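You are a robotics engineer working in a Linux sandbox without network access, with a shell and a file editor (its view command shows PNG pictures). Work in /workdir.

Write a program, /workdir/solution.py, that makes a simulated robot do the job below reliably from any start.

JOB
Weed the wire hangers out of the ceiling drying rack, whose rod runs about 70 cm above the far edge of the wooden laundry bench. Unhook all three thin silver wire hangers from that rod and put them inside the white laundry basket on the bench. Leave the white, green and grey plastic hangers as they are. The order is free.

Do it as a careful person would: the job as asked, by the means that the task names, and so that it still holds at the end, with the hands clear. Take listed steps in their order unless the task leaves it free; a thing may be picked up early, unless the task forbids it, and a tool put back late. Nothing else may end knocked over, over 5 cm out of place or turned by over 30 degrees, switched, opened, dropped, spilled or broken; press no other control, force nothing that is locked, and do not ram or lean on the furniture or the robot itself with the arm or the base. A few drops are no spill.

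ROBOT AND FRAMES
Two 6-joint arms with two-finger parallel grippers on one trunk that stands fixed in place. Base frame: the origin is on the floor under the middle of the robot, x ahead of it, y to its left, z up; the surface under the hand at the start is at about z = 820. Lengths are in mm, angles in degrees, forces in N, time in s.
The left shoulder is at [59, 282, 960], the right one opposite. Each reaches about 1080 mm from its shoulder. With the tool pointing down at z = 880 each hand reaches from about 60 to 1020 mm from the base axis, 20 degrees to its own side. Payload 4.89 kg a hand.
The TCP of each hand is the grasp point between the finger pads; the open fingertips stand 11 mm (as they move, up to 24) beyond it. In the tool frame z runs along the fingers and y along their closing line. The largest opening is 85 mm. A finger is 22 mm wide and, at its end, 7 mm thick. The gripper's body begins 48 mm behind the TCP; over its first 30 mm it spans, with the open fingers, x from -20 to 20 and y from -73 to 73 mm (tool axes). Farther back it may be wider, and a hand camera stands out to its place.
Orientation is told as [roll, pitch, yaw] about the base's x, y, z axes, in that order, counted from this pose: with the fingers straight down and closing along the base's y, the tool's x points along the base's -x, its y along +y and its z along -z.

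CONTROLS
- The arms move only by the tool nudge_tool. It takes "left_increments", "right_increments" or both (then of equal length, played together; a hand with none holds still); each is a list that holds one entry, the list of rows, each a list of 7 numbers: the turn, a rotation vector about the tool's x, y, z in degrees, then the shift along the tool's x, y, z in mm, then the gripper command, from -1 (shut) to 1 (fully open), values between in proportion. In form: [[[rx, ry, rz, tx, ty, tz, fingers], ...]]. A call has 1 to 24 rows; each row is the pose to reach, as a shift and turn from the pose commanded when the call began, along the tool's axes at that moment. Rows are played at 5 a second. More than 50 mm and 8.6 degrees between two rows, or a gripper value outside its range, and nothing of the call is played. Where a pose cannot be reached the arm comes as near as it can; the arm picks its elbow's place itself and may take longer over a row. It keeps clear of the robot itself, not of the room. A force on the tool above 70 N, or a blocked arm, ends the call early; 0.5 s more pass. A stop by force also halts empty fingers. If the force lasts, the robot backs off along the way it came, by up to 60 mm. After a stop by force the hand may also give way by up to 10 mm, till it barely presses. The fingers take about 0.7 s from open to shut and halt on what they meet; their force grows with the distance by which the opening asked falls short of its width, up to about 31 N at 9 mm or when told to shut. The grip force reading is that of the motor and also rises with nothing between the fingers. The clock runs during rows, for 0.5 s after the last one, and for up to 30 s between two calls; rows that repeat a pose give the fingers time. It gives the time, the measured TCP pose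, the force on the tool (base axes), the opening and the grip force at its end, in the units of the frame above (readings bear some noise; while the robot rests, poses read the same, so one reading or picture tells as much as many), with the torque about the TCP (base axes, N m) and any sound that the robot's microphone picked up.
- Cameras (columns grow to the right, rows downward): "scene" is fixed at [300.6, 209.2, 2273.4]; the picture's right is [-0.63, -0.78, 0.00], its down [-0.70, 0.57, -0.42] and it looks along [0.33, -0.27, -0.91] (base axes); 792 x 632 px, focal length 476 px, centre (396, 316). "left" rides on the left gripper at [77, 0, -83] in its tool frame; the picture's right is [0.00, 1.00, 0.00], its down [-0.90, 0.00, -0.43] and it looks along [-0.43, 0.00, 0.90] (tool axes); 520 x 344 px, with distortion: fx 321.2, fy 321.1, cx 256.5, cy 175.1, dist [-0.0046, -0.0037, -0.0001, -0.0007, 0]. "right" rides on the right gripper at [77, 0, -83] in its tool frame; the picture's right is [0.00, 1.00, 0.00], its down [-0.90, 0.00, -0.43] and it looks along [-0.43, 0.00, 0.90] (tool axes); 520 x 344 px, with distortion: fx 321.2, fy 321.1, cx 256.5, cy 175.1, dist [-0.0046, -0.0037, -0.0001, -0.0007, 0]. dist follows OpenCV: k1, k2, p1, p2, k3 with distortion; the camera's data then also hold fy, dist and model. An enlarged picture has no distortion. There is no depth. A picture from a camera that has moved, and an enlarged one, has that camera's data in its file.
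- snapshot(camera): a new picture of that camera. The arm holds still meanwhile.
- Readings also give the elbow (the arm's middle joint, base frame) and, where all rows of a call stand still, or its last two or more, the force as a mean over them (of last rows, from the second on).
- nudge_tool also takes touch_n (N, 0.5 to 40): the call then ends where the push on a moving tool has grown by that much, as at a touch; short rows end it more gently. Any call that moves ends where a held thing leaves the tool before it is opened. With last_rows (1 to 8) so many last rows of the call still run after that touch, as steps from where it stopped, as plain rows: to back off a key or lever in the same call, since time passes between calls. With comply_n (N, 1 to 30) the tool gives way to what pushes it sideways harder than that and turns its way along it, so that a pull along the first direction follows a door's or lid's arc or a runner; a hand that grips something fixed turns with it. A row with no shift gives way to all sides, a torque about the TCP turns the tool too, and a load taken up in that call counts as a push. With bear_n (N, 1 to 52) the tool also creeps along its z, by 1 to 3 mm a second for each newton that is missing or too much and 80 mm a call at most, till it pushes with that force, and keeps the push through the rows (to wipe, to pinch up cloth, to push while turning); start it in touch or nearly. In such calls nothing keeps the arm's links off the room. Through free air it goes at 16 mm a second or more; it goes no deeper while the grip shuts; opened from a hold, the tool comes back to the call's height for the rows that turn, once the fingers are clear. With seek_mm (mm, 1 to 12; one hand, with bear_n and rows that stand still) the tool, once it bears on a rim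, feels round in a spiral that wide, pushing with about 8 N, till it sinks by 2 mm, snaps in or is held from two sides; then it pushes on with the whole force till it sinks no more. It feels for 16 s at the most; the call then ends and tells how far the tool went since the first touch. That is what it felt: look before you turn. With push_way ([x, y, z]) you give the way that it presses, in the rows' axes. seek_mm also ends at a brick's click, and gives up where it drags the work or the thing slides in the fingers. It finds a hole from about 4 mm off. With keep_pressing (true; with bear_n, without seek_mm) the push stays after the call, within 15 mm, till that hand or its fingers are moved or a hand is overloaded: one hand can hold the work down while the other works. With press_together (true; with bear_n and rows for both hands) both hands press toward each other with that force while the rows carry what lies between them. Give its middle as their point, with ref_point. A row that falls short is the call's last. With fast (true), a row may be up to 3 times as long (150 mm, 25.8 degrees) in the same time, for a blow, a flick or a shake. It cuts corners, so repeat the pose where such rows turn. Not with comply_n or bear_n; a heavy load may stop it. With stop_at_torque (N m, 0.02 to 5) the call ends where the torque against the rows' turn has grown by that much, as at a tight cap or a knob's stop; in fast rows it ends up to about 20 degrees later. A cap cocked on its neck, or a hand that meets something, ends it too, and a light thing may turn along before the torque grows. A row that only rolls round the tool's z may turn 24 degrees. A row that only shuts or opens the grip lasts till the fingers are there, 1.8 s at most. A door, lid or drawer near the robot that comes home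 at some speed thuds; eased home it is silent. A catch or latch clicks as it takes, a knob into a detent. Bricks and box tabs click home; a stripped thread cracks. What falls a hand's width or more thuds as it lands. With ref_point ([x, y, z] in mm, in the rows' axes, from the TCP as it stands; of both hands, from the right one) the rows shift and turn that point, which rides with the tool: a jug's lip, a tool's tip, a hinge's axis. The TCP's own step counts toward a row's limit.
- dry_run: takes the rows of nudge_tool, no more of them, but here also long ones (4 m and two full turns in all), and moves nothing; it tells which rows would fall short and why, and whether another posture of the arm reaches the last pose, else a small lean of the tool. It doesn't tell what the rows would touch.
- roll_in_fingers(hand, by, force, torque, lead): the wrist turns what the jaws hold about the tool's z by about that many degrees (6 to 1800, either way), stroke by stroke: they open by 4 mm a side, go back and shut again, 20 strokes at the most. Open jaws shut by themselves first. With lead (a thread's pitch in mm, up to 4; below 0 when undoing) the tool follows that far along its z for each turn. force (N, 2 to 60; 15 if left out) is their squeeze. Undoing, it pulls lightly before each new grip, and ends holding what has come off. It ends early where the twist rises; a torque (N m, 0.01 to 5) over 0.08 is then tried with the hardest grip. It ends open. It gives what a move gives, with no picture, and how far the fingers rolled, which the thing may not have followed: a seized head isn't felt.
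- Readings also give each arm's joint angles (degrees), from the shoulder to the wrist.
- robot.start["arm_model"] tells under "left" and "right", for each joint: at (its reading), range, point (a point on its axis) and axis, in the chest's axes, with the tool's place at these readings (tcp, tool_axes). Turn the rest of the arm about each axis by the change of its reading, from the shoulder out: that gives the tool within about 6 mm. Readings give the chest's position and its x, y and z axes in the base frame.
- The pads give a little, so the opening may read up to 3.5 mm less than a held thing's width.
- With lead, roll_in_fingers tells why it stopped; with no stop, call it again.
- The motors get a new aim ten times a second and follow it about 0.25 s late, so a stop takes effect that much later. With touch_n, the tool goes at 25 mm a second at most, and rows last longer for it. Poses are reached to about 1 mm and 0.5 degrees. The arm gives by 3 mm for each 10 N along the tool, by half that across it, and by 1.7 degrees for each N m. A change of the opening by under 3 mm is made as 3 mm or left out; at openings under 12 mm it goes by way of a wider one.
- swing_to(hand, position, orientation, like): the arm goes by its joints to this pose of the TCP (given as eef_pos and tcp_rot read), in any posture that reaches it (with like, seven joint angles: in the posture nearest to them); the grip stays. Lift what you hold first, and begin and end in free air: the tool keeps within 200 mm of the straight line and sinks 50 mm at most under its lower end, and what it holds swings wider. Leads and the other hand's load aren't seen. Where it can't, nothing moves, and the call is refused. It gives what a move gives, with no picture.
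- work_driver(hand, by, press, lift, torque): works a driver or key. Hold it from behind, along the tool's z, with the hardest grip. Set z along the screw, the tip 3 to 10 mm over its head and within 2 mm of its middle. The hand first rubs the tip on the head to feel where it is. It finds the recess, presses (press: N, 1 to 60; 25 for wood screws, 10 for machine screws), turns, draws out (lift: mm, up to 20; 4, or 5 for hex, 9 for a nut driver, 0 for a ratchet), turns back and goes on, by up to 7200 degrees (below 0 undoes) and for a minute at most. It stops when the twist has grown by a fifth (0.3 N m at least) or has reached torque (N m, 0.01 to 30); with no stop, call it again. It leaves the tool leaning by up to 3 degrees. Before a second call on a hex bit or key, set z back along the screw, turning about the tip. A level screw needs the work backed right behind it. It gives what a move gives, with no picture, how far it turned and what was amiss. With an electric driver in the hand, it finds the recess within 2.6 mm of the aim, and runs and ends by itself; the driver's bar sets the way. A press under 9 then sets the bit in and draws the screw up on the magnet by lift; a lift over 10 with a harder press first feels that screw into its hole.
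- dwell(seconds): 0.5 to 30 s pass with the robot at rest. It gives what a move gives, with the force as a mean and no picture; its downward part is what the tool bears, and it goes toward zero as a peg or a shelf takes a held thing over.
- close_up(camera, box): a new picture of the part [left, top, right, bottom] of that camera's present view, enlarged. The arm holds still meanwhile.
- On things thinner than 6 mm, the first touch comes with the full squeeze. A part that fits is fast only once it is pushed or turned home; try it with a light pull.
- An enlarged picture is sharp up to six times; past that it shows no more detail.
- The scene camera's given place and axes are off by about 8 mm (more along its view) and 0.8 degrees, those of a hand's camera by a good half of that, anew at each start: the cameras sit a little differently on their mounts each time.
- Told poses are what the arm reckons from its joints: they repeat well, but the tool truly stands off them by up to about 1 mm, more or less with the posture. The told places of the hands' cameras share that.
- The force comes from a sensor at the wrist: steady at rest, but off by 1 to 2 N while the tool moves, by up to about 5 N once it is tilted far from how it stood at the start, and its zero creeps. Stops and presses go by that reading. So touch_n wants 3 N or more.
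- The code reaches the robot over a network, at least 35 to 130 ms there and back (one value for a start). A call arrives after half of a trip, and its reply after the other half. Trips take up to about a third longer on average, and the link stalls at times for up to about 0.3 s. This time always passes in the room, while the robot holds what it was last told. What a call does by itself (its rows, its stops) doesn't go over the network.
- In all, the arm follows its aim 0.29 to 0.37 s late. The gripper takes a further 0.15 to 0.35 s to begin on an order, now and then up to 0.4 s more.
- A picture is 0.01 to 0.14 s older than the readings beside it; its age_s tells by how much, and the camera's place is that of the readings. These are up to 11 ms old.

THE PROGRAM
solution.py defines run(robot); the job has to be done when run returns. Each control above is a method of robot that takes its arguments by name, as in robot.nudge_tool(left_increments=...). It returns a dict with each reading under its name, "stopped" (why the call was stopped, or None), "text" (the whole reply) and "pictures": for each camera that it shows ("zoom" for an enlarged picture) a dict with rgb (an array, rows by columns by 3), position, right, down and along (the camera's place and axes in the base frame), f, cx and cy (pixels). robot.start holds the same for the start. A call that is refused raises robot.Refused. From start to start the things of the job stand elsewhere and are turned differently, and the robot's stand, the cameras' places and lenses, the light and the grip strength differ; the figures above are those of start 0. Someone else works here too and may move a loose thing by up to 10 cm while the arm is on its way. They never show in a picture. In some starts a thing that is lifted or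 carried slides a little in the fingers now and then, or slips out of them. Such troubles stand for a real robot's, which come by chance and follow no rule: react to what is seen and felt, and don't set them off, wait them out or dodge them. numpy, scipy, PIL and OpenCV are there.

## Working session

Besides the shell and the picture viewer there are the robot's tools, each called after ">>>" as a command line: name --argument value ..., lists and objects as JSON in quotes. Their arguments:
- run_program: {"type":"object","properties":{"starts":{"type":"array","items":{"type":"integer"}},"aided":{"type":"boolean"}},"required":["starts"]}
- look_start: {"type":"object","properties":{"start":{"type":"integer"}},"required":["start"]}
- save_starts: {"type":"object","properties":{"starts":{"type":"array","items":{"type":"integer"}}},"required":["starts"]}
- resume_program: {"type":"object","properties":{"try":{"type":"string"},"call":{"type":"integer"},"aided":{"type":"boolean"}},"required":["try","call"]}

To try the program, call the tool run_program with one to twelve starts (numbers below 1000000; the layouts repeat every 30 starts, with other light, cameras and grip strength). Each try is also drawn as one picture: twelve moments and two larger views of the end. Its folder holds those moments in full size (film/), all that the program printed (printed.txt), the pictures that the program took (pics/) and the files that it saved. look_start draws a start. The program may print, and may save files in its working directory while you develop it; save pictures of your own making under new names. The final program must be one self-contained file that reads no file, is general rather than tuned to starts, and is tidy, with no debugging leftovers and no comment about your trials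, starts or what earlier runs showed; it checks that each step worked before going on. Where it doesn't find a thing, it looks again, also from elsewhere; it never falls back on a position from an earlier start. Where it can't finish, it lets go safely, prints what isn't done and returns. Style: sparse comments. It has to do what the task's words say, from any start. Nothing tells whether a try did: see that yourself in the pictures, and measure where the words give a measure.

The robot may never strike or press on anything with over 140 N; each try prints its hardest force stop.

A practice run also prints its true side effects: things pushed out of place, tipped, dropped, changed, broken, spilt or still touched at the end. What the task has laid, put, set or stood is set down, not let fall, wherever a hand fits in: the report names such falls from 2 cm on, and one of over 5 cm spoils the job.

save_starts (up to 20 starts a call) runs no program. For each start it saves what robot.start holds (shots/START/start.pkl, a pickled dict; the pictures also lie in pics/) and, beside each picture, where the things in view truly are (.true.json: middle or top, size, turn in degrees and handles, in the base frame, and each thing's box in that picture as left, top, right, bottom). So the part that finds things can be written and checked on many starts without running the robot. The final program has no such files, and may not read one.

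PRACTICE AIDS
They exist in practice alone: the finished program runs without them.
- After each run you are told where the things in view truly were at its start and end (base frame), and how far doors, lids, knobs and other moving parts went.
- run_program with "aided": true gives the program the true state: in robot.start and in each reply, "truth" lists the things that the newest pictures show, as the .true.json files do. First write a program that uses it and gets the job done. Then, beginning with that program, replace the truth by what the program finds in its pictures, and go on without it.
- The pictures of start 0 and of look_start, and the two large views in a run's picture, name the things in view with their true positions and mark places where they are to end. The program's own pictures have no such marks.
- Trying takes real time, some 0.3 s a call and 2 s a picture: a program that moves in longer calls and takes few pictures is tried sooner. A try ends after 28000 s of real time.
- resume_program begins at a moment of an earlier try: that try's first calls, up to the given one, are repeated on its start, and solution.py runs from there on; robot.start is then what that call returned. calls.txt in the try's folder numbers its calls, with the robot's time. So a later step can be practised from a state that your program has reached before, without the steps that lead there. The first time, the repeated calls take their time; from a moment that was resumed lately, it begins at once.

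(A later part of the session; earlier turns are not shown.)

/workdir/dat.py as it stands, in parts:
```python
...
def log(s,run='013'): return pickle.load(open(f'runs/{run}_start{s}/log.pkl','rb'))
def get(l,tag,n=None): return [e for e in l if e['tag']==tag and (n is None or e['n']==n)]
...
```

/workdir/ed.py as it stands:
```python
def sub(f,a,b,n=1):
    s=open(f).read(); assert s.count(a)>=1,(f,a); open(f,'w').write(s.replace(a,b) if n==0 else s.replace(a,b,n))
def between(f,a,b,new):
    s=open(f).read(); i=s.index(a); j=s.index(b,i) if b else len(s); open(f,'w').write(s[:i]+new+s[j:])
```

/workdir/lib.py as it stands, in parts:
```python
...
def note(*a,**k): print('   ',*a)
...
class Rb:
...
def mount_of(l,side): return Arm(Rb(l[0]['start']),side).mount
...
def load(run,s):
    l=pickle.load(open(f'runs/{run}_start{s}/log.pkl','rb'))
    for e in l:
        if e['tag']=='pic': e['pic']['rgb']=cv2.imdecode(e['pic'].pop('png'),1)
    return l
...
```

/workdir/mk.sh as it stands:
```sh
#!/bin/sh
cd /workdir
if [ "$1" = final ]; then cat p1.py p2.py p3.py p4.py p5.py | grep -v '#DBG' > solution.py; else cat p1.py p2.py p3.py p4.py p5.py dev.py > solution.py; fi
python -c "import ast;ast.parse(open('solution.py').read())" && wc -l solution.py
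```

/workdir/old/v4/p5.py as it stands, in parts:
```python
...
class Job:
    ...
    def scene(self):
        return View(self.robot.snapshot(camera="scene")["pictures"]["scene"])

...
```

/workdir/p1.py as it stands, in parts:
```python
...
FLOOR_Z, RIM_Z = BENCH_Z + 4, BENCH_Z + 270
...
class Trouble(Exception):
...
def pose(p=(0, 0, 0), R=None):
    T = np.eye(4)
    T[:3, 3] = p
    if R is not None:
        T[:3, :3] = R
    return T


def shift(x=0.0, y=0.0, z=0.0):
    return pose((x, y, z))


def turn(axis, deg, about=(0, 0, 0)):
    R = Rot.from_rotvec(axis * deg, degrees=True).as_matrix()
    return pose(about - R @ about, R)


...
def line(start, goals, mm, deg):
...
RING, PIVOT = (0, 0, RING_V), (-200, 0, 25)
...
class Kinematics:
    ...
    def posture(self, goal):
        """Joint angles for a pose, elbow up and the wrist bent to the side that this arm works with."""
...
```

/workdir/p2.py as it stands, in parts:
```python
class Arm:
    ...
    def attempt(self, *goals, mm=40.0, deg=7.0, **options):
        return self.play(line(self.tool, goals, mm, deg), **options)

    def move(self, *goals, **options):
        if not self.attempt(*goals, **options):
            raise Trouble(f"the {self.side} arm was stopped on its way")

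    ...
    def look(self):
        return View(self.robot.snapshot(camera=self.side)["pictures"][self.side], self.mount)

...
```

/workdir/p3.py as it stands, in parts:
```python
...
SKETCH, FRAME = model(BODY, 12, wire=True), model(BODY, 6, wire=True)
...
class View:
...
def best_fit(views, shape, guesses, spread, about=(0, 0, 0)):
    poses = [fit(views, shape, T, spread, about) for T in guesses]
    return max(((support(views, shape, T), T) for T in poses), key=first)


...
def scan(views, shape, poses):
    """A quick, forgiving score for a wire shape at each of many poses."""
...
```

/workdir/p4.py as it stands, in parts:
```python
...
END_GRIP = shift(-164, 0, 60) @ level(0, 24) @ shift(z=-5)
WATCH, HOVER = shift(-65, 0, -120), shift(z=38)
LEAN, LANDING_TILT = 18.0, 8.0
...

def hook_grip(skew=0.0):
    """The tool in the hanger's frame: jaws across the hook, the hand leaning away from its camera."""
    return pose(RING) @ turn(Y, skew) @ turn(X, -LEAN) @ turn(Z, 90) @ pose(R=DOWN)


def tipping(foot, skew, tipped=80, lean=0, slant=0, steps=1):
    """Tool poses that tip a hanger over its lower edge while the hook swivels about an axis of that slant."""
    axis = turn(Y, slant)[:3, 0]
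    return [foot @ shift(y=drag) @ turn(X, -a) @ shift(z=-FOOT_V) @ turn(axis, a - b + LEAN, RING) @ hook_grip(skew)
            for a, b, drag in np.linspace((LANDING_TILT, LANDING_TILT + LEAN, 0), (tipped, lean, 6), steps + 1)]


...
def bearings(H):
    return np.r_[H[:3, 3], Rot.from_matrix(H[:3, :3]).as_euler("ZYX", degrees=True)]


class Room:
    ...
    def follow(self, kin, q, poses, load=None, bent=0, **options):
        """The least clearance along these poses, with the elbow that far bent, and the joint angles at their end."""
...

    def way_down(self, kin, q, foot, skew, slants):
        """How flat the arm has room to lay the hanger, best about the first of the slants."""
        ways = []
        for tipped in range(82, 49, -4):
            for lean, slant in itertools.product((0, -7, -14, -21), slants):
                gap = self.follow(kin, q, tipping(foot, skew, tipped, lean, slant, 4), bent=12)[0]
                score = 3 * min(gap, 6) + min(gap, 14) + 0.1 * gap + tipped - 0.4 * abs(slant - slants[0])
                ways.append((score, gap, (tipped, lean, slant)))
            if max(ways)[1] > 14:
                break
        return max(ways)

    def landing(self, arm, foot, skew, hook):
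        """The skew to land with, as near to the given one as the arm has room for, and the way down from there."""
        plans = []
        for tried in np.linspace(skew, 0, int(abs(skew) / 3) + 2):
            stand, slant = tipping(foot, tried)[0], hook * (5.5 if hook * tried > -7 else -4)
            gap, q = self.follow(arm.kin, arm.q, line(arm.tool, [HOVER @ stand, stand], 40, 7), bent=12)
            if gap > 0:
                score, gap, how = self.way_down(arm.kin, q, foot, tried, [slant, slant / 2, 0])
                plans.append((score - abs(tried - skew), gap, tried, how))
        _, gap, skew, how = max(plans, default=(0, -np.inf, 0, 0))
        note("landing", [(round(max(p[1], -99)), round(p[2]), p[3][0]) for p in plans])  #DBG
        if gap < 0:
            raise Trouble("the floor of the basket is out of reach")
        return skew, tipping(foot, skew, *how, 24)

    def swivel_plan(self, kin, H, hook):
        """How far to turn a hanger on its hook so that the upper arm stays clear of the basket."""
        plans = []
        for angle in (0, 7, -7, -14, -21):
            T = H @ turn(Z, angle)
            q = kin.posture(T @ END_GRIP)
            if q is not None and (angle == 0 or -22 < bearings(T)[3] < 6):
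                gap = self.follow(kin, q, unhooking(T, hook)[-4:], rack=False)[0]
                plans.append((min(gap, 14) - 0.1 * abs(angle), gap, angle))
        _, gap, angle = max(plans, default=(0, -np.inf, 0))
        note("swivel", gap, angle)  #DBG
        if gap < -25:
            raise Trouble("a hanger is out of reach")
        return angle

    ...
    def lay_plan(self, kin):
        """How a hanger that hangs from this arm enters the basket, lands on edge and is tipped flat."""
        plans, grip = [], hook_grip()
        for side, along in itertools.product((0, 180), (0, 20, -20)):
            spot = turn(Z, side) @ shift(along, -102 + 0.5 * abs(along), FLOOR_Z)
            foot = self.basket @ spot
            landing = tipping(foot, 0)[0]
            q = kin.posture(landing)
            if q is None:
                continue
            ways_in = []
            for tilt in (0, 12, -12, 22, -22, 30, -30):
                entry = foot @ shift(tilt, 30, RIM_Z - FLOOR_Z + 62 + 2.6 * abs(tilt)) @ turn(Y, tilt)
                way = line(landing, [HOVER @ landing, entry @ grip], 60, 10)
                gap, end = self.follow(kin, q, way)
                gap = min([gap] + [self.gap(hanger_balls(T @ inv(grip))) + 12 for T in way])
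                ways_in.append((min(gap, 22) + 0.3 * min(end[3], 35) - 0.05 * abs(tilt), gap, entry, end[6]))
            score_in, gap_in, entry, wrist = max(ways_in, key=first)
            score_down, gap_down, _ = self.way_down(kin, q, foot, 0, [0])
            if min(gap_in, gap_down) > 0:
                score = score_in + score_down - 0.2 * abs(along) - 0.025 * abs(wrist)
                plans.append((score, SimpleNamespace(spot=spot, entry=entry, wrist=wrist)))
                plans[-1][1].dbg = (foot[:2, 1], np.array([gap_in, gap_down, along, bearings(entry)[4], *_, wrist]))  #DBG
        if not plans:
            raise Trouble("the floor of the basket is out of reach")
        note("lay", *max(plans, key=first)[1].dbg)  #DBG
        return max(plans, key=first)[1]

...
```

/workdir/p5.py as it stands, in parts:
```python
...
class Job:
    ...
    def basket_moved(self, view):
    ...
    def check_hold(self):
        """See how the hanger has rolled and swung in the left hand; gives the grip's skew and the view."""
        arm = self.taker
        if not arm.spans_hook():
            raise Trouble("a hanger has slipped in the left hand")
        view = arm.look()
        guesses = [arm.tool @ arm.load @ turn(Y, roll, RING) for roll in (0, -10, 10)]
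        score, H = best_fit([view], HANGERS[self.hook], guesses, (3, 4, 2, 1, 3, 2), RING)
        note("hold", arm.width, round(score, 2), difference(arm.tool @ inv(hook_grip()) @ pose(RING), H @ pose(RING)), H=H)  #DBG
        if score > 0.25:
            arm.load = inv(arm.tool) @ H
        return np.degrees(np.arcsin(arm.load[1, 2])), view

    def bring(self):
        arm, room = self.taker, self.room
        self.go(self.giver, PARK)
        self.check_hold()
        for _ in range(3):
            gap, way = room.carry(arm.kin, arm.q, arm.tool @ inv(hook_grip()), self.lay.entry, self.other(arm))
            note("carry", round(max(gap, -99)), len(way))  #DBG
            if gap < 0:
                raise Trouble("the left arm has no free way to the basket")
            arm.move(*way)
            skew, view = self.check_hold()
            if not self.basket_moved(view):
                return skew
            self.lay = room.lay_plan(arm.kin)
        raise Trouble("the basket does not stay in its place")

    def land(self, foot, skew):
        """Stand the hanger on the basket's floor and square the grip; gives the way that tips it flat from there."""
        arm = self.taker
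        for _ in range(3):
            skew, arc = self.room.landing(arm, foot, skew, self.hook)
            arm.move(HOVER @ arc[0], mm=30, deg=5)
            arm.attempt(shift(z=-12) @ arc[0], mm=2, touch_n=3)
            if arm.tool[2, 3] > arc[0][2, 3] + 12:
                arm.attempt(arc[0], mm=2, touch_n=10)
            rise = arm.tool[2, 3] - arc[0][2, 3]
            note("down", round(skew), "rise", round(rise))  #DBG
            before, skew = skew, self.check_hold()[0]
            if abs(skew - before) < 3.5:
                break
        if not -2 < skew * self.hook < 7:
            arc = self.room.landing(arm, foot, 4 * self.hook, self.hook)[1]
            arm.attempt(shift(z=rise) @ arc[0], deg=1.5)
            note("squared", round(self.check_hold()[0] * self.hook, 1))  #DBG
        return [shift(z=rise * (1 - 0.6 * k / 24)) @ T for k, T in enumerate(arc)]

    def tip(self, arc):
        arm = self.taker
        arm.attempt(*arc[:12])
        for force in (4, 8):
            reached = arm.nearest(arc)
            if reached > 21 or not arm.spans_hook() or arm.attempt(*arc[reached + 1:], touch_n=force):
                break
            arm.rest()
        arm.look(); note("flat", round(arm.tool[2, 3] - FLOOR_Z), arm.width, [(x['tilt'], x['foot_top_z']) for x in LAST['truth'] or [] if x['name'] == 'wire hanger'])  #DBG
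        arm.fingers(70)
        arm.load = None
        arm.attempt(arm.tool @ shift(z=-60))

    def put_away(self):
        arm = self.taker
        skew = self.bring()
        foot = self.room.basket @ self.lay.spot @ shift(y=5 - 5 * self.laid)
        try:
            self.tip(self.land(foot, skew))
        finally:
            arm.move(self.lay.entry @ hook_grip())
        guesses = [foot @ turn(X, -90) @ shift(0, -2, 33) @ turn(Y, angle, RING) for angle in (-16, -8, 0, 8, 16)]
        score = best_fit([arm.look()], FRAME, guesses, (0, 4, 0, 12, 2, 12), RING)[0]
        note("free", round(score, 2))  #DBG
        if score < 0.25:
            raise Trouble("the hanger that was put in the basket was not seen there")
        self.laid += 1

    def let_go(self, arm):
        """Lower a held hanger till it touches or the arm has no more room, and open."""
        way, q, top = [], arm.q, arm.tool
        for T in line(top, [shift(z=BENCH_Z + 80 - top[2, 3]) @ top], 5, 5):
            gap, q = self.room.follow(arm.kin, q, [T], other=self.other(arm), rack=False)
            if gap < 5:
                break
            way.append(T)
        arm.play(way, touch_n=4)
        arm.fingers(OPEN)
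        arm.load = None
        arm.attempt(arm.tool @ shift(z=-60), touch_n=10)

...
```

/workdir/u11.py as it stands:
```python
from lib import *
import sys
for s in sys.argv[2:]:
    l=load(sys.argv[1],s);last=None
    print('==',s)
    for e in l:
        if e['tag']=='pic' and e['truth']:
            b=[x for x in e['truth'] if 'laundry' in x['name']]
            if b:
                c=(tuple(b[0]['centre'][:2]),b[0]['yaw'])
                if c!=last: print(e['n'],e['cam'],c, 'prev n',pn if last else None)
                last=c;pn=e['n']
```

```bash
cd /workdir && python u11.py 033 137 139; for s in 137 139; do echo == $s; sed -n '35,200p' runs/033_start$s/log.txt | grep -E 'hold|down|squared|flat|short|!!|landing' | cut -c1-170; done; python - <<'E'
from PIL import Image
import numpy as np
a=['runs/032_start137/pics/051_left.png','runs/032_start137/pics/055_left.png','runs/032_start137/pics/109_left.png','runs/032_start139/pics/058_left.png','runs/032_start139/pics/062_left.png','runs/032_start139/pics/073_left.png']
im=[np.array(Image.open(f).convert('RGB')) for f in a]
Image.fromarray(np.vstack([np.hstack(im[:3]),np.hstack(im[3:])])).save('o.png')
E
sed -n '42,58p' runs/032_start139/calls.txt | tr '\n' ';'; ls runs/032_start137 runs/032_start137/film runs/032_start139/film
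```

```text
== 137
2 right ((407.0, -154.0), -92.0) prev n None
55 left ((407.0, -155.0), -92.0) prev n 52
146 left ((406.0, -156.0), -92.0) prev n 142
153 left ((408.0, -178.0), -88.0) prev n 148
== 139
2 right ((342.0, -250.0), -90.0) prev n None
== 137
 91  194.5 hold 53.2 0.5 [ 0.4 -0.5  0.1 -1.2 -0.8 -0.6] err [ 0.7 -0.2  1.6] -0.3 26 [1056.0, 1438.0]
 94  201.4 hold 53.2 0.54 [ 0.2 -1.4 -0.2 -1.  -0.7 -0.9] err [ 0.  -0.3  1.4] -0.1 23 [1104.0, 1471.0]
 94  201.4 landing [(27, 1, 82), (26, 0, 82)]
 96  210.2 short left stopped in row 19 (left hand): the force on the tool changed b 14 0 [0.4, -1.0, -1.2]
 96  210.2 down 1 rise 4
 97  210.2 hold 52.8 0.5 [ 1.  -4.  -0.4 -0.9 -1.1  0.3] err [-0.8 -0.1 -0.4] -0.1 8 [822.0, 1051.0]
 97  210.2 landing [(17, -4, 82), (23, -2, 82), (26, 0, 82)]
 99  212.3 hold 53.2 0.49 [ 0.8  0.1 -0.3 -1.1 -1.6  2.2] err [ 0.6  0.2 -1.1] 0.1 8 [821.0, 1058.0]
 99  212.3 squared 0.1
102  221.9 flat 29 53.2 [(90, [824.0, 828.0]), (82, [823.0, 861.0]), (0, [1299.0, 1519.0])]
139  293.9 hold 53.2 0.54 [-0.2 -0.8 -0.  -0.3  0.4  0.8] err [-1.2 -0.3  1.1] 0.7 14 [1137.0, 1450.0]
142  300.6 hold 52.8 0.54 [ 0.1  3.5  0.6  0.7 -1.2  1.9] err [ 0.6  0.4 -1.8] -0.4 19 [1112.0, 1458.0]
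142  300.6 landing [(15, -4, 78), (12, -2, 82), (14, 0, 82)]
144  307.8 short left stopped in row 5 (left hand): the force on the tool changed by 40 0 [1.1, -1.2, -2.3]
145  311.7 short left stopped in row 17 (left hand): the force on the tool changed b 7 0 [0.7, -0.2, -2.3]
145  311.7 down -2 rise 7
146  311.7 hold 52.4 0.51 [ 4.1  5.   6.9 -0.4  0.8  2.6] err [ 4.3  0.3 -2.6] 0.4 5 [822.0, 1057.0]
146  311.7 landing [(17, 4, 82), (19, 2, 82), (14, 0, 82)]
148  313.6 hold 52.4 0.44 [ 2.8  1.9  8.8 -0.6  1.1  4.2] err [ 4.7  1.1 -2.8] 0.2 6 [819.0, 1065.0]
148  313.6 squared -2.1
150  318.9 short left stopped in row 4 (left hand): the force on the tool changed by 114 14 [0.2, 0.1, -1.0]
152  325.6 !! ['the left forearm leant on something, up to 12 N']
153  325.6 flat 31 52.4 [(90, [824.0, 828.0]), (90, [828.0, 832.0]), (95, [815.0, 912.0])]
154  327.2 !! ['the left forearm leant on something, up to 6 N']
== 139
 89  207.6 hold 53.1 0.54 [ 0.3 -1.6  0.1  0.3 -1.  -0.1] err [-0.2  1.3 -2.4] -0.1 17 [1111.0, 1442.0]
 93  222.6 hold 52.5 0.5 [ 0.3 -8.9  0.  -0.2 -0.3 -2.1] err [-2.9  1.  -3.7] -0.0 14 [1121.0, 1436.0]
 93  222.6 landing [(13, 9, 78), (19, 6, 74), (18, 3, 78), (18, 0, 82)]
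 95  231.9 short left stopped in row 17 (left hand): the force on the tool changed b 19 0 [0.7, -0.1, -0.4]
 95  231.9 down 9 rise 9
 96  231.9 hold 51.6 0.6 [  1.6 -11.5   4.8  -0.1   3.3  -2.1] err [-3.7  2.6 -5.5] 0.6 6 [823.0, 1043.0]
 96  231.9 landing [(20, -4, 82), (16, -2, 82), (18, 0, 82)]
 98  234.9 hold 52.5 0.45 [ 10.  -18.9   8.    0.    1.9  -0.9] err [-31.    1.1   1.9] 3.0 2 [822.0, 1053.0]
 98  234.9 squared -18.0
 99  237.3 !! ['stopped in row 7 (left hand): the held thing left the tool; the commanded pose is now the measured one']
 99  237.3 short left stopped in row 7 (left hand): the held thing left the tool; th 60 9 [0.5, 0.1, 0.3]
100  237.3 flat 183 0.0 [(90, [824.0, 828.0]), (90, [828.0, 832.0]), (0, [1299.0, 1519.0])]
138  314.4 hold 53.1 0.58 [ 0.1 -0.8 -0.4 -0.4 -0.4 -0.7] err [ 1.4  0.3 -0.3] 0.7 13 [1138.0, 1446.0]
142  329.6 hold 53.1 0.5 [-0.  -0.5 -0.2  0.  -0.3 -1.2] err [ 0.  -0.1  0. ] -0.3 22 [1106.0, 1466.0]
142  329.6 landing [(30, 0, 82), (31, 0, 82)]
144  338.0 short left stopped in row 18 (left hand): the force on the tool changed b 17 0 [0.4, 0.4, -0.2]
144  338.0 down 0 rise 7
145  338.0 hold 52.8 0.55 [ 0.4  2.8 -0.1 -0.4 -0.1 -1.9] err [ 1.2  0.4 -0.4] 0.5 8 [821.0, 1055.0]
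145  338.0 landing [(23, 4, 82), (27, 2, 82), (31, 0, 82)]
147  339.9 hold 53.1 0.58 [-0.1 -0.6 -0.2 -0.4  0.2 -1.9] err [-0.5  0.8  0.5] 0.4 8 [820.0, 1061.0]
147  339.9 squared 0.6
150  349.7 flat 30 53.1 [(90, [824.0, 828.0]), (90, [828.0, 832.0]), (83, [823.0, 862.0])]
42 108.9 s nudge_tool;43 109.0 s snapshot;44 113.8 s nudge_tool;45 118.1 s nudge_tool;46 118.2 s snapshot;47 121.1 s nudge_tool;48 124.2 s nudge_tool;49 125.7 s nudge_tool;50 127.1 s dwell;51 133.8 s nudge_tool;52 135.3 s nudge_tool;53 136.4 s nudge_tool;54 139.8 s nudge_tool;55 139.9 s snapshot;56 145.7 s nudge_tool;57 147.0 s nudge_tool;58 150.3 s nudge_tool;runs/032_start137:
calls.txt
film
film.png
pics
printed.txt
solution.py

runs/032_start137/film:
00_0s.png
01_21s.png
02_55s.png
03_71s.png
04_98s.png
05_135s.png
06_168s.png
07_215s.png
08_270s.png
09_320s.png
10_400s.png
11_500s.png

runs/032_start139/film:
00_0s.png
01_15s.png
02_53s.png
03_72s.png
04_89s.png
05_106s.png
06_146s.png
07_180s.png
08_216s.png
09_258s.png
10_322s.png
11_376s.png
```

View /workdir/o.png

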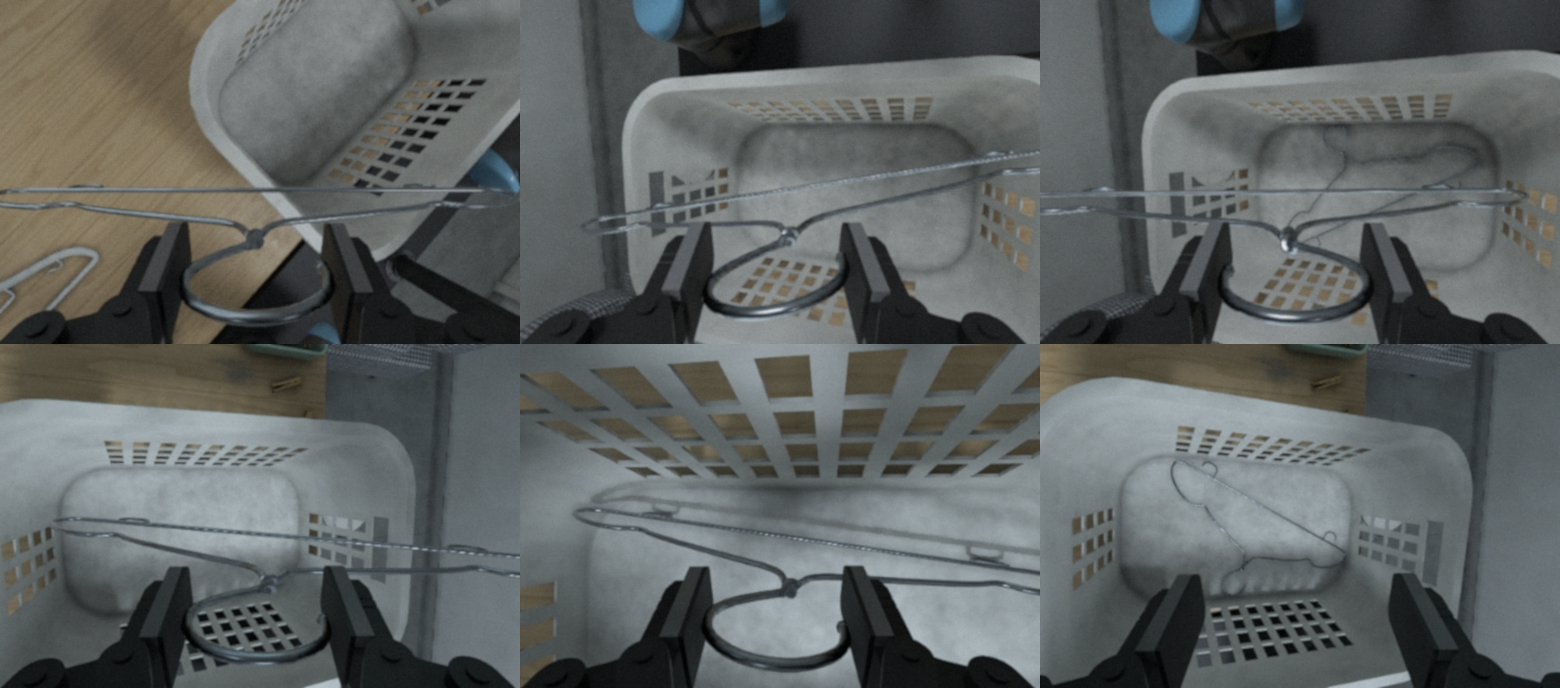

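```bash
cd /workdir && python - <<'E'
from ed import *
sub('p4.py',"def hook_grip(skew=0.0):","def hook_grip(skew=0.0, twist=0.0):")
sub('p4.py',"pose(RING) @ turn(Y, skew) @","pose(RING) @ turn(Z, twist) @ turn(Y, skew) @")
sub('p4.py',"def tipping(foot, skew,","def tipping(foot, grip,")
sub('p4.py',"RING) @ hook_grip(skew)\n","RING) @ grip\n")
sub('p4.py',"def way_down(self, kin, q, foot, skew, slants)","def way_down(self, kin, q, foot, grip, slants)")
sub('p4.py',"tipping(foot, skew, tipped, lean, slant, 4)","tipping(foot, grip, tipped, lean, slant, 4)")
sub('p4.py',"landing = tipping(foot, 0)[0]","landing = tipping(foot, grip)[0]")
sub('p4.py',"self.way_down(kin, q, foot, 0, [0])","self.way_down(kin, q, foot, grip, [0])")
sub('p4.py',"shift(z=38)","shift(z=45)")
between('p4.py',"    def landing(","    def swivel_plan",'''    def landing(self, arm, foot, hook, skew, twist):
        """The skew to land with, as near to the given one as the arm has room for, and the way down from there."""
        plans = []
        for tried in np.linspace(skew, 0, int(abs(skew) / 3) + 2):
            grip, slant = hook_grip(tried, twist), hook * (5.5 if hook * tried > -7 else -4)
            stand = tipping(foot, grip)[0]
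            gap, q = self.follow(arm.kin, arm.q, line(arm.tool, [HOVER @ stand, stand], 40, 7), bent=12)
            if gap > 0:
                score, gap, how = self.way_down(arm.kin, q, foot, grip, [slant, slant / 2, 0])
                plans.append((score - abs(tried - skew), gap, tried, how))
        _, gap, skew, how = max(plans, default=(0, -np.inf, 0, 0))
        note("landing", round(twist, 1), [(round(max(p[1], -99)), round(p[2]), p[3][0]) for p in plans], how)  #DBG
        if gap < 0:
            raise Trouble("the floor of the basket is out of reach")
        return skew, tipping(foot, hook_grip(skew, twist), *how, 24)

''')
E
cat > u15.py <<'E'
from lib import *
import lib,json,glob,sys
last=[]
lib.note=lambda *a,**k: last.append(a)
for s in map(int,sys.argv[1:]):
    st=pickle.load(open(f'shots/{s}/start.pkl','rb'))
    t=sum([(lambda j:j if isinstance(j,list) else j.get('things',j))(json.load(open(f))) for f in glob.glob(f'shots/{s}/**/*scene.true.json',recursive=True)],[])
    b=[x for x in t if 'laundry' in x['name']][0];R=Room();R.basket=shift(*b['centre'][:2])@turn(Z,b['yaw']);R.rod=np.array([940,1503.])
    A=Arm(Rb(st),'left');lay=R.lay_plan(A.kin);A.tool=lay.entry@hook_grip();foot=R.basket@lay.spot
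    q=A.kin.posture(tipping(foot,hook_grip())[0]);A.q=R.follow(A.kin,q,line(tipping(foot,hook_grip())[0],[A.tool],60,10))[1]
    out=[]
    for tw in (-9,0,9):
        for hook,sk in ((1,-10),(1,4),(-1,10),(-1,-4)):
            try:
                k,arc=R.landing(A,foot,hook,sk,tw);g=R.follow(A.kin,q,arc)[0]
                out.append(f'{k:3.0f}/{g:2.0f}/{last[-1][-1][0]}')
            except Trouble: out.append('  FAIL   ')
        out.append('|')
    print(f'{s:2}',*out,flush=True)
E
(python u15.py 0 1 2 3 4 5 6 7 8 > a.txt &  python u15.py 10 11 12 13 14 17 18 19 24 > b.txt; wait); cat a.txt b.txt
```

```text
 0 -10/21/82   4/24/82  10/20/82  -4/22/82 | -10/23/82   4/23/82  10/23/82  -4/23/82 | -10/26/82   4/22/82  10/21/82  -4/24/82 |
 1  -2/15/66   4/12/66   8/15/62  -4/13/66 |   0/15/66   4/14/66  10/15/62   0/14/66 |   FAIL      4/15/66   8/14/66   FAIL    |
 2  -8/12/82   4/17/82  10/30/82  -4/25/82 |  -8/12/78   4/14/82  10/25/82  -4/16/82 |  -8/15/70   4/13/82  10/19/82  -2/16/82 |
 3  -8/15/82   4/19/82  10/30/82  -4/25/82 |  -8/11/78   4/19/82  10/25/82  -4/19/82 |  -8/15/70   4/18/82  10/18/82  -2/17/82 |
 4  -8/12/82   4/16/82  10/29/82  -4/24/82 |  -8/11/78   4/14/82  10/25/82  -4/16/82 |  -8/15/70   4/12/82  10/18/82  -2/15/82 |
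 5 -10/24/82   4/16/82   8/16/74  -4/20/82 | -10/29/82   4/22/82   8/17/78  -4/20/82 | -10/33/82   4/29/82   8/17/82  -4/19/82 |
 6  -8/13/82   4/16/82  10/27/82  -4/22/82 |  -8/17/74   4/17/82  10/22/82  -4/17/82 |  -8/14/70   4/16/82  10/16/82  -2/15/82 |
 7 -10/13/82   4/25/82  10/34/82  -4/32/82 |  -8/13/82   4/17/82  10/33/82  -4/26/82 |   0/15/82   4/17/82  10/31/82  -4/19/82 |
 8 -10/29/82   4/21/82   8/13/78  -4/17/82 | -10/34/82   4/28/82   8/14/82  -4/16/82 | -10/34/82   4/34/82  10/15/82  -4/24/82 |
10 -10/25/82   4/16/82   8/17/74  -4/21/82 | -10/30/82   4/23/82   8/17/78  -4/20/82 | -10/34/82   4/30/82   8/18/82  -4/19/82 |
11 -10/19/82   4/27/82  10/34/82  -4/33/82 |  -8/17/82   4/23/82  10/34/82  -4/28/82 |  -8/ 8/82   4/19/82  10/31/82  -4/23/82 |
12 -10/28/82   4/34/82  10/34/82  -4/34/82 | -10/17/82   4/33/82  10/34/82  -4/34/82 |  -8/16/82   4/23/82  10/34/82  -4/34/82 |
13 -10/33/82   4/26/82   8/16/78  -4/21/82 | -10/34/82   4/34/82   8/19/82  -4/21/82 | -10/34/82   4/34/82  10/20/82  -4/29/82 |
14 -10/29/82   4/23/82   8/14/78  -4/18/82 | -10/34/82   4/30/82   8/15/82  -4/18/82 | -10/34/82   4/34/82  10/17/82  -4/26/82 |
17  -8/13/82   4/17/82  10/31/82  -4/25/82 |  -8/17/74   4/17/82  10/27/82  -4/18/82 |  -8/16/70   4/17/82  10/23/82  -2/15/82 |
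18 -10/27/82   4/19/82   8/11/78  -4/15/82 | -10/34/82   4/26/82   8/12/82  -4/15/82 | -10/34/82   4/33/82  10/14/82  -4/22/82 |
19 -10/25/82   4/17/82   8/17/74  -4/21/82 | -10/30/82   4/23/82   8/17/78  -4/20/82 | -10/34/82   4/30/82   8/18/82  -4/20/82 |
24 -10/25/82   4/17/82   8/17/74  -4/21/82 | -10/31/82   4/23/82   8/17/78  -4/21/82 | -10/34/82   4/30/82   8/18/82  -4/20/82 |
```

```bash
cd /workdir && cat > u16.py <<'E'
from lib import *
import lib,json,glob,sys
s=1
st=pickle.load(open(f'shots/{s}/start.pkl','rb'))
for dy in (10,0,-5,-10,-20,-30,-50):
    R=Room();R.basket=shift(357,-420+dy)@turn(Z,89);R.rod=np.array([940,1503.])
    A=Arm(Rb(st),'left')
    try: lay=R.lay_plan(A.kin)
    except Trouble as e: print(dy,e);continue
    A.tool=lay.entry@hook_grip();foot=R.basket@lay.spot
    out=[]
    for sk in (-4,-2,0,2,4,8):
        T=tipping(foot,hook_grip(sk))[0]
        out.append([None if (q:=A.kin.posture(shift(z=z)@T)) is None else round(q[3]) for z in (0,38,45)])
    print(dy,round(A.kin.posture(A.tool)[3]),out)
E
python u16.py
```

```text
    lay [-1.  0.] [  32.3   17.3   20.    30.    66.     0.     0.  -123.4]
10 33 [[25, None, None], [30, 22, 19], [34, 27, 25], [37, 31, 30], [41, 35, 34], [46, 41, 40]]
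    lay [-1.  0.] [  32.3   14.1   20.    30.    66.     0.     0.  -122.9]
0 29 [[None, None, None], [24, None, None], [29, 21, None], [33, 26, 24], [36, 30, 29], [43, 38, 36]]
    lay [-1.  0.] [  32.3   12.4   20.    30.    66.     0.     0.  -122.7]
-5 27 [[None, None, None], [21, None, None], [26, None, None], [31, 23, 21], [34, 28, 26], [41, 35, 34]]
    lay [-1.  0.] [  32.3   19.    20.    30.    62.     0.     0.  -122.5]
-10 25 [[None, None, None], [None, None, None], [23, None, None], [28, 19, None], [32, 25, 23], [39, 33, 32]]
-20 the floor of the basket is out of reach
-30 the floor of the basket is out of reach
-50 the floor of the basket is out of reach
```

```bash
cd /workdir && python - <<'E'
from ed import *
between('p4.py',"    def landing(","    def swivel_plan",'''    def landing(self, arm, foot, hook, skew, twist):
        """The skew to land with, as near to the given one as the arm has room for, and the way down from there."""
        choices = (foot, np.linspace(skew, 0, int(abs(skew) / 3) + 2)), (foot @ turn(Z, -twist), (-6, -3, 0, 3, 6))
        for spot, skews in choices:
            plans = []
            for tried in skews:
                grip, slant = hook_grip(tried, twist), hook * (5.5 if hook * tried > -7 else -4)
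                stand = tipping(spot, grip)[0]
                gap, q = self.follow(arm.kin, arm.q, line(arm.tool, [HOVER @ stand, stand], 40, 7), bent=12)
                if gap < 0:
                    continue
                score, gap, how = self.way_down(arm.kin, q, spot, grip, [slant, slant / 2, 0])
                if gap > 0:
                    plans.append((score - abs(tried - skew), tried, tipping(spot, grip, *how, 24)))
                    dbg = {**(dbg if len(plans) > 1 else {}), tried: (round(gap), how)}  #DBG
            if plans:
                note("landing", round(skew, 1), round(twist, 1), spot is foot, round(max(plans, key=first)[1], 1), dbg[max(plans, key=first)[1]])  #DBG
                return max(plans, key=first)[1:]
        raise Trouble("the floor of the basket is out of reach")

''')
sub('p4.py','''        for side, along in itertools.product((0, 180), (0, 20, -20)):
''','''        for along, side in itertools.product((0, 20, -20, 32, -32), (0, 180)):
            if plans and abs(along) > 20:
                break
''')
sub('p5.py','''"""See how the hanger has rolled and swung in the left hand; gives the grip's skew and the view."""''','''"""See how the hanger has rolled and twisted in the left hand; gives these two angles and the view."""''')
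sub('p5.py',"return np.degrees(np.arcsin(arm.load[1, 2])), view","return np.degrees(np.arcsin([arm.load[1, 2], -arm.load[1, 1]])), view")
sub('p5.py','''            skew, view = self.check_hold()
            if not self.basket_moved(view):
                return skew
''','''            angles, view = self.check_hold()
            if not self.basket_moved(view):
                return angles
''')
between('p5.py',"    def land(self","    def tip(self",'''    def land(self, foot, skew, twist):
        """Stand the hanger on the basket's floor and square the grip; gives the way that tips it flat from there."""
        arm = self.taker
        for _ in range(3):
            planned, arc = self.room.landing(arm, foot, self.hook, skew, twist)
            arm.move(HOVER @ arc[0], mm=30, deg=5)
            arm.attempt(shift(z=-12) @ arc[0], mm=2, touch_n=3)
            if arm.tool[2, 3] > arc[0][2, 3] + 12:
                arm.attempt(arc[0], mm=2, touch_n=10)
            rise = arm.tool[2, 3] - arc[0][2, 3]
            note("down", round(planned), "rise", round(rise))  #DBG
            skew, twist = self.check_hold()[0]
            if abs(skew - planned) < 3.5:
                break
        if not -2 < skew * self.hook < 7:
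            planned = 4 * self.hook
        foot = pose(foot[:3, 3]) @ turn(Z, bearings(arm.tool @ arm.load)[3])
        arc = self.room.landing(arm, foot, self.hook, planned, twist)[1]
        arm.attempt(shift(z=rise) @ arc[0], deg=1.5)
        note("squared", np.round(self.check_hold()[0] * self.hook, 1))  #DBG
        return [shift(z=rise * (1 - 0.6 * k / 24)) @ T for k, T in enumerate(arc)]

''')
between('p5.py',"    def put_away(self","    def let_go",'''    def put_away(self):
        arm = self.taker
        skew, twist = self.bring()
        foot = self.room.basket @ self.lay.spot @ shift(y=5 - 5 * self.laid)
        try:
            self.tip(self.land(foot, skew, twist))
        except Trouble:
            if arm.load is not None:
                raise
            print("A hanger slipped out of the left hand on its way down into the basket.")
        finally:
            arm.move(self.lay.entry @ hook_grip())
        if not hanger_in(arm.look(), self.room.basket @ self.lay.spot):
            raise Trouble("the hanger that was put in the basket was not seen there")
        self.laid += 1

''')
open('p3.py','a').write('''

def hanger_in(view, foot):
    """Whether a wire hanger lies flat about where it was stood on its edge."""
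    places = np.array([foot @ shift(x, y, 2) for x in range(-60, 61, 5) for y in range(10, 160, 5)])
    turns = np.array([turn(Z, yaw) @ turn(X, -90) @ shift(z=-50) for yaw in range(-40, 41, 2)])
    poses = (places[:, None] @ turns).reshape(-1, 4, 4)
    guesses = poses[np.argsort(scan([view], SKETCH, poses))[-5:]]
    note("free", round(best_fit([view], FRAME, guesses, (0, 2, 0, 5, 2, 5))[0], 2))  #DBG
    return best_fit([view], FRAME, guesses, (0, 2, 0, 5, 2, 5))[0] > 0.25
''')
E
python u16.py | grep -v lay; python u15.py 1; cat > u17.py <<'E'
from lib import *
import json
from PIL import Image
def V(f):
    j=json.load(open(f+'.json'));j['rgb']=np.array(Image.open(f+'.png').convert('RGB'));return View(j)
print(json.load(open('runs/032_start137/pics/109_left.json')).keys())
for f,B,side in (('032_start137/pics/109_left',(405,-154,-92),0),('032_start137/pics/055_left',(405,-154,-92),0),('032_start139/pics/073_left',(342,-250,-90),180),('032_start139/pics/058_left',(342,-250,-90),180)):
    t=time.time();print(f,hanger_in(V('runs/'+f),shift(*B[:2])@turn(Z,B[2]+side)@shift(0,-102,FLOOR_Z)),time.time()-t)
E
python u17.py
```

```text
10 33 [[25, None, None], [30, 22, 19], [34, 27, 25], [37, 31, 30], [41, 35, 34], [46, 41, 40]]
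0 29 [[None, None, None], [24, None, None], [29, 21, None], [33, 26, 24], [36, 30, 29], [43, 38, 36]]
-5 27 [[None, None, None], [21, None, None], [26, None, None], [31, 23, 21], [34, 28, 26], [41, 35, 34]]
-10 25 [[None, None, None], [None, None, None], [23, None, None], [28, 19, None], [32, 25, 23], [39, 33, 32]]
-20 27 [[None, None, None], [20, None, None], [26, None, None], [30, 22, 20], [34, 27, 26], [41, 35, 34]]
-30 the floor of the basket is out of reach
-50 the floor of the basket is out of reach
 1  -2/15/15   4/12/12   8/15/15  -4/13/13 |   0/15/15   4/14/14  10/15/15   0/14/14 |  -3/18/18   4/15/15   8/14/14  -3/19/19 |
dict_keys(['position', 'right', 'down', 'along', 'f', 'cx', 'cy', 'fy', 'dist', 'model', 'age_s'])
    free 0.26
032_start137/pics/109_left True 1.7871074676513672
    free 0.21
032_start137/pics/055_left False 1.504204511642456
    free 0.58
032_start139/pics/073_left True 1.4715778827667236
    free 0.31
032_start139/pics/058_left True 1.42940354347229
```

```bash
cd /workdir && python - <<'E'
from ed import *
between('p3.py',"def hanger_in(",None,'''def hanger_in(view, basket):
    """Whether a wire hanger lies on the floor of the basket."""
    places = np.array([basket @ shift(x, y, FLOOR_Z + 2) for x in range(-54, 55, 6) for y in range(-72, 73, 6)])
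    yaws = [side + yaw for side in (0, 180) for yaw in range(-36, 37, 3)]
    turns = np.array([turn(Z, yaw) @ turn(X, -90) @ shift(z=-60) for yaw in yaws])
    poses = (places[:, None] @ turns).reshape(-1, 4, 4)
    guesses = poses[np.argsort(scan([view], SKETCH, poses))[-5:]]
    note("free", round(best_fit([view], FRAME, guesses, (0, 2, 0, 5, 2, 5))[0], 2))  #DBG
    return best_fit([view], FRAME, guesses, (0, 2, 0, 5, 2, 5))[0] > 0.3
''')
sub('p5.py',"hanger_in(arm.look(), self.room.basket @ self.lay.spot)","hanger_in(arm.look(), self.room.basket)")
sub('u17.py',"@shift(0,-102,FLOOR_Z)","")
E
python u17.py; cat > u18.py <<'E'
from lib import *
import lib,sys
out=[]
lib.note=lambda *a,**k: out.append(a[1])
for f in sorted(glob.glob('runs/%s_*/log.pkl'%sys.argv[1])):
    run,s=f.split('/')[1].split('_start');l=load(run,s);m={k:mount_of(l,k) for k in ('left','right')};out.clear()
    B=[e['B'] for e in l if e['tag']=='basket search'][-1]
    e=[e for e in l if e['tag']=='pic'][0];hanger_in(View(e['pic'],m[e['cam']]),B)
    for e in l:
        if e['tag']=='pic': p=e
        if e['tag']=='basket check': B=e['B']
        if e['tag']=='free': hanger_in(View(p['pic'],m['left']),B)
    print(run,s,'empty',out[0],'full',out[1:],flush=True)
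E
(python u18.py 030 > a.txt & python u18.py '0[23][93]' > b.txt; wait); cat a.txt b.txt
```

```text
dict_keys(['position', 'right', 'down', 'along', 'f', 'cx', 'cy', 'fy', 'dist', 'model', 'age_s'])
    free 0.39
032_start137/pics/109_left True 2.1190264225006104
    free 0.25
032_start137/pics/055_left False 2.047853469848633
    free 0.58
032_start139/pics/073_left True 2.1217198371887207
    free 0.33
032_start139/pics/058_left True 2.119938850402832
030 120 empty 0.11 full [0.61, 0.52, 0.5]
030 121 empty 0.19 full [0.69, 0.52, 0.58]
030 122 empty 0.21 full [0.56, 0.41, 0.51]
030 123 empty 0.19 full [0.54, 0.49, 0.43]
030 124 empty 0.19 full [0.64, 0.54, 0.47]
030 125 empty 0.19 full [0.62, 0.56, 0.49]
030 126 empty 0.2 full [0.5, 0.42, 0.42]
030 127 empty 0.22 full [0.51, 0.54, 0.48]
030 128 empty 0.2 full [0.63, 0.54, 0.46]
030 129 empty 0.18 full [0.47, 0.4, 0.56]
030 130 empty 0.18 full [0.53, 0.5, 0.52]
030 131 empty 0.14 full [0.48, 0.42, 0.51]Traceback (most recent call last):
  File "/workdir/u18.py", line 6, in <module>
    run,s=f.split('/')[1].split('_start');l=load(run,s);m={k:mount_of(l,k) for k in ('left','right')};out.clear()
                                            ~~~~^^^^^^^
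  File "/workdir/lib.py", line 20, in load
    l=pickle.load(open(f'runs/{run}_start{s}/log.pkl','rb'))
EOFError: Ran out of input
```

```bash
cd /workdir && python - <<'E'
from ed import *
sub('p3.py',"(0, 2, 0, 5, 2, 5))[0] > 0.3","(0, 2, 0, 5, 2, 5))[0] > 0.27")
E
./mk.sh
```

```text
1040 solution.py
```

>>> run_program --starts '[137,139,123,136,61,29]' --aided true

```text
start 137: the program ran to its end; ended at 339 s after 156 calls; force stops 0; side effects: none; picture: runs/034_start137/film.png
truly, at the start (base frame, mm): wire hanger middle [940.0, -197.0, 1409.0], turned 4.0 degrees; laundry basket middle [407.0, -154.0, 955.0], turned -92.0 degrees; wire hanger middle [940.0, -110.0, 1409.0], turned 163.0 degrees; wire hanger middle [940.0, -41.0, 1409.0], turned -17.0 degrees; peg jaw middle [652.0, -392.0, 825.0], turned to -0.0 degrees (shut 0.0, open 16.0); clothes peg middle [646.0, -398.0, 825.0], turned -15.0 degrees
truly, at the end (base frame, mm): wire hanger middle [430.0, -165.0, 826.0], turned -86.0 degrees; laundry basket middle [407.0, -154.0, 955.0], turned -92.0 degrees; wire hanger middle [425.0, -158.0, 830.0], turned 93.0 degrees; wire hanger middle [416.0, -163.0, 834.0], turned -87.0 degrees
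truly, parts that move: peg jaw turns from 0 (shut) to 16 (open) degrees: -0 at the start, -0 to -0 on the way, -0 at the end; right rack extension slides from -190 (shut) to 120 (open) mm: 0 at the start, 0 to 0 on the way, 0 at the end; sock clip turns from 0 (shut) to 30 (open) degrees: -0 at the start, -0 to -0 on the way, -0 at the end; sock clip turns from 0 (shut) to 30 (open) degrees: -0 at the start, -0 to -0 on the way, -0 at the end; sock clip turns from 0 (shut) to 30 (open) degrees: -0 at the start, -0 to -0 on the way, -0 at the end; peg jaw turns from 0 (shut) to 16 (open) degrees: -0 at the start, -0 to -0 on the way, -0 at the end; peg jaw turns from 0 (shut) to 16 (open) degrees: -0 at the start, -0 to -0 on the way, -0 at the end; peg jaw turns from 0 (shut) to 16 (open) degrees: -0 at the start, -0 to -0 on the way, -0 at the end
Done: all 3 wire hangers lie in the basket.

start 139: the program ran to its end; ended at 369 s after 155 calls; force stops 0; side effects: none; picture: runs/034_start139/film.png
truly, at the start (base frame, mm): wire hanger middle [940.0, -297.0, 1409.0], turned 4.0 degrees; laundry basket middle [342.0, -250.0, 955.0], turned -90.0 degrees; wire hanger middle [940.0, -210.0, 1409.0], turned 163.0 degrees; wire hanger middle [940.0, -141.0, 1409.0], turned -17.0 degrees; plastic hanger middle [940.0, 289.0, 1410.0], turned -175.0 degrees
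truly, at the end (base frame, mm): wire hanger middle [314.0, -245.0, 826.0], turned 94.0 degrees; laundry basket middle [342.0, -250.0, 955.0], turned -90.0 degrees; wire hanger middle [314.0, -265.0, 830.0], turned -92.0 degrees; wire hanger middle [331.0, -248.0, 834.0], turned 92.0 degrees
truly, parts that move: right rack extension slides from -190 (shut) to 120 (open) mm: 0 at the start, 0 to 0 on the way, 0 at the end; peg jaw turns from 0 (shut) to 16 (open) degrees: -0 at the start, -0 to -0 on the way, -0 at the end; peg jaw turns from 0 (shut) to 16 (open) degrees: -0 at the start, -0 to -0 on the way, -0 at the end; peg jaw turns from 0 (shut) to 16 (open) degrees: -0 at the start, -0 to -0 on the way, -0 at the end; peg jaw turns from 0 (shut) to 16 (open) degrees: -0 at the start, -0 to -0 on the way, -0 at the end; peg jaw turns from 0 (shut) to 16 (open) degrees: -0 at the start, -0 to -0 on the way, -0 at the end; peg jaw turns from 0 (shut) to 16 (open) degrees: -0 at the start, -0 to -0 on the way, -0 at the end; drying rack slides from 0 (shut) to 850 (open) mm: -0 at the start, -0 to -0 on the way, -0 at the end
Done: all 3 wire hangers lie in the basket.

start 123: the program ran to its end; ended at 347 s after 157 calls; force stops 0; side effects: none; picture: runs/034_start123/film.png
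truly, at the start (base frame, mm): wire hanger middle [940.0, -297.0, 1409.0], turned 4.0 degrees; laundry basket middle [380.0, -149.0, 955.0], turned -90.0 degrees; wire hanger middle [940.0, -210.0, 1409.0], turned 163.0 degrees; wire hanger middle [940.0, -141.0, 1409.0], turned -17.0 degrees; plastic hanger middle [940.0, 289.0, 1410.0], turned -175.0 degrees; clothes peg middle [692.0, -350.0, 825.0], turned -70.0 degrees
truly, at the end (base frame, mm): wire hanger middle [408.0, -145.0, 826.0], turned -94.0 degrees; laundry basket middle [380.0, -149.0, 955.0], turned -90.0 degrees; wire hanger middle [408.0, -130.0, 830.0], turned 90.0 degrees; wire hanger middle [393.0, -148.0, 834.0], turned -86.0 degrees
truly, parts that move: right rack extension slides from -190 (shut) to 120 (open) mm: 0 at the start, 0 to 0 on the way, 0 at the end; peg jaw turns from 0 (shut) to 16 (open) degrees: -0 at the start, -0 to -0 on the way, -0 at the end; peg jaw turns from 0 (shut) to 16 (open) degrees: -0 at the start, -0 to -0 on the way, -0 at the end; peg jaw turns from 0 (shut) to 16 (open) degrees: -0 at the start, -0 to -0 on the way, -0 at the end; peg jaw turns from 0 (shut) to 16 (open) degrees: -0 at the start, -0 to -0 on the way, -0 at the end; peg jaw turns from 0 (shut) to 16 (open) degrees: -0 at the start, -0 to -0 on the way, -0 at the end; peg jaw turns from 0 (shut) to 16 (open) degrees: -0 at the start, -0 to -0 on the way, -0 at the end; drying rack slides from 0 (shut) to 850 (open) mm: -0 at the start, -0 to -0 on the way, -0 at the end
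Done: all 3 wire hangers lie in the basket.

start 136: the program ran to its end; ended at 359 s after 155 calls; force stops 0; side effects: none; picture: runs/034_start136/film.png
truly, at the start (base frame, mm): wire hanger middle [940.0, -397.0, 1409.0], turned 4.0 degrees; laundry basket middle [380.0, -195.0, 955.0], turned -90.0 degrees; wire hanger middle [940.0, -311.0, 1409.0], turned 163.0 degrees; wire hanger middle [940.0, -241.0, 1409.0], turned -17.0 degrees; plastic hanger middle [592.0, 415.0, 823.0], turned -90.0 degrees; plastic hanger middle [940.0, 289.0, 1410.0], turned 3.0 degrees; sponge middle [300.0, 300.0, 836.0]
truly, at the end (base frame, mm): wire hanger middle [359.0, -192.0, 826.0], turned 91.0 degrees; laundry basket middle [380.0, -195.0, 955.0], turned -90.0 degrees; wire hanger middle [362.0, -185.0, 830.0], turned -84.0 degrees; wire hanger middle [369.0, -195.0, 834.0], turned 90.0 degrees
truly, parts that move: right rack extension slides from -190 (shut) to 120 (open) mm: 0 at the start, 0 to 0 on the way, 0 at the end; peg jaw turns from 0 (shut) to 16 (open) degrees: -0 at the start, -0 to -0 on the way, -0 at the end; peg jaw turns from 0 (shut) to 16 (open) degrees: -0 at the start, -0 to -0 on the way, -0 at the end; peg jaw turns from 0 (shut) to 16 (open) degrees: -0 at the start, -0 to -0 on the way, -0 at the end; peg jaw turns from 0 (shut) to 16 (open) degrees: -0 at the start, -0 to -0 on the way, -0 at the end; peg jaw turns from 0 (shut) to 16 (open) degrees: -0 at the start, -0 to -0 on the way, -0 at the end; drying rack slides from 0 (shut) to 850 (open) mm: -0 at the start, -0 to -0 on the way, -0 at the end; peg jaw turns from 0 (shut) to 16 (open) degrees: -0 at the start, -0 to -0 on the way, -0 at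 the end
Done: all 3 wire hangers lie in the basket.

start 61: the program ran to its end; ended at 359 s after 156 calls; force stops 0; side effects: none; picture: runs/034_start61/film.png
truly, at the start (base frame, mm): wire hanger middle [940.0, -397.0, 1409.0], turned 4.0 degrees; laundry basket middle [357.0, -420.0, 955.0], turned 89.0 degrees; wire hanger middle [940.0, -311.0, 1409.0], turned 163.0 degrees; wire hanger middle [940.0, -241.0, 1409.0], turned -17.0 degrees; plastic hanger middle [592.0, 415.0, 823.0], turned -90.0 degrees; plastic hanger middle [940.0, 289.0, 1410.0], turned 3.0 degrees; sponge middle [300.0, 300.0, 836.0]
truly, at the end (base frame, mm): wire hanger middle [330.0, -401.0, 826.0], turned 89.0 degrees; laundry basket middle [357.0, -420.0, 955.0], turned 89.0 degrees; wire hanger middle [329.0, -413.0, 830.0], turned -89.0 degrees; wire hanger middle [343.0, -402.0, 834.0], turned 89.0 degrees
truly, parts that move: right rack extension slides from -190 (shut) to 120 (open) mm: 0 at the start, 0 to 0 on the way, 0 at the end; sock clip turns from 0 (shut) to 30 (open) degrees: -0 at the start, -0 to -0 on the way, -0 at the end; peg jaw turns from 0 (shut) to 16 (open) degrees: -0 at the start, -0 to -0 on the way, -0 at the end; peg jaw turns from 0 (shut) to 16 (open) degrees: -0 at the start, -0 to -0 on the way, -0 at the end; peg jaw turns from 0 (shut) to 16 (open) degrees: -0 at the start, -0 to -0 on the way, -0 at the end; drying rack slides from 0 (shut) to 850 (open) mm: -0 at the start, -0 to -0 on the way, -0 at the end
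Done: all 3 wire hangers lie in the basket.

start 29: the program ran to its end; ended at 351 s after 156 calls; force stops 0; side effects: none; picture: runs/034_start29/film.png
truly, at the start (base frame, mm): wire hanger middle [940.0, -197.0, 1409.0], turned 4.0 degrees; laundry basket middle [380.0, -182.0, 955.0], turned -90.0 degrees; wire hanger middle [940.0, -110.0, 1409.0], turned 163.0 degrees; wire hanger middle [940.0, -41.0, 1409.0], turned -17.0 degrees
truly, at the end (base frame, mm): wire hanger middle [362.0, -195.0, 826.0], turned 82.0 degrees; laundry basket middle [380.0, -183.0, 955.0], turned -90.0 degrees; wire hanger middle [357.0, -187.0, 830.0], turned -92.0 degrees; wire hanger middle [367.0, -185.0, 834.0], turned 90.0 degrees
truly, parts that move: right rack extension slides from -190 (shut) to 120 (open) mm: 0 at the start, 0 to 0 on the way, 0 at the end; sock clip turns from 0 (shut) to 30 (open) degrees: -0 at the start, -0 to -0 on the way, -0 at the end; peg jaw turns from 0 (shut) to 16 (open) degrees: -0 at the start, -0 to -0 on the way, -0 at the end; peg jaw turns from 0 (shut) to 16 (open) degrees: -0 at the start, -0 to -0 on the way, -0 at the end; peg jaw turns from 0 (shut) to 16 (open) degrees: -0 at the start, -0 to -0 on the way, -0 at the end; peg jaw turns from 0 (shut) to 16 (open) degrees: -0 at the start, -0 to -0 on the way, -0 at the end; peg jaw turns from 0 (shut) to 16 (open) degrees: -0 at the start, -0 to -0 on the way, -0 at the end; peg jaw turns from 0 (shut) to 16 (open) degrees: -0 at the start, -0 to -0 on the way, -0 at the end
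Done: all 3 wire hangers lie in the basket.
```

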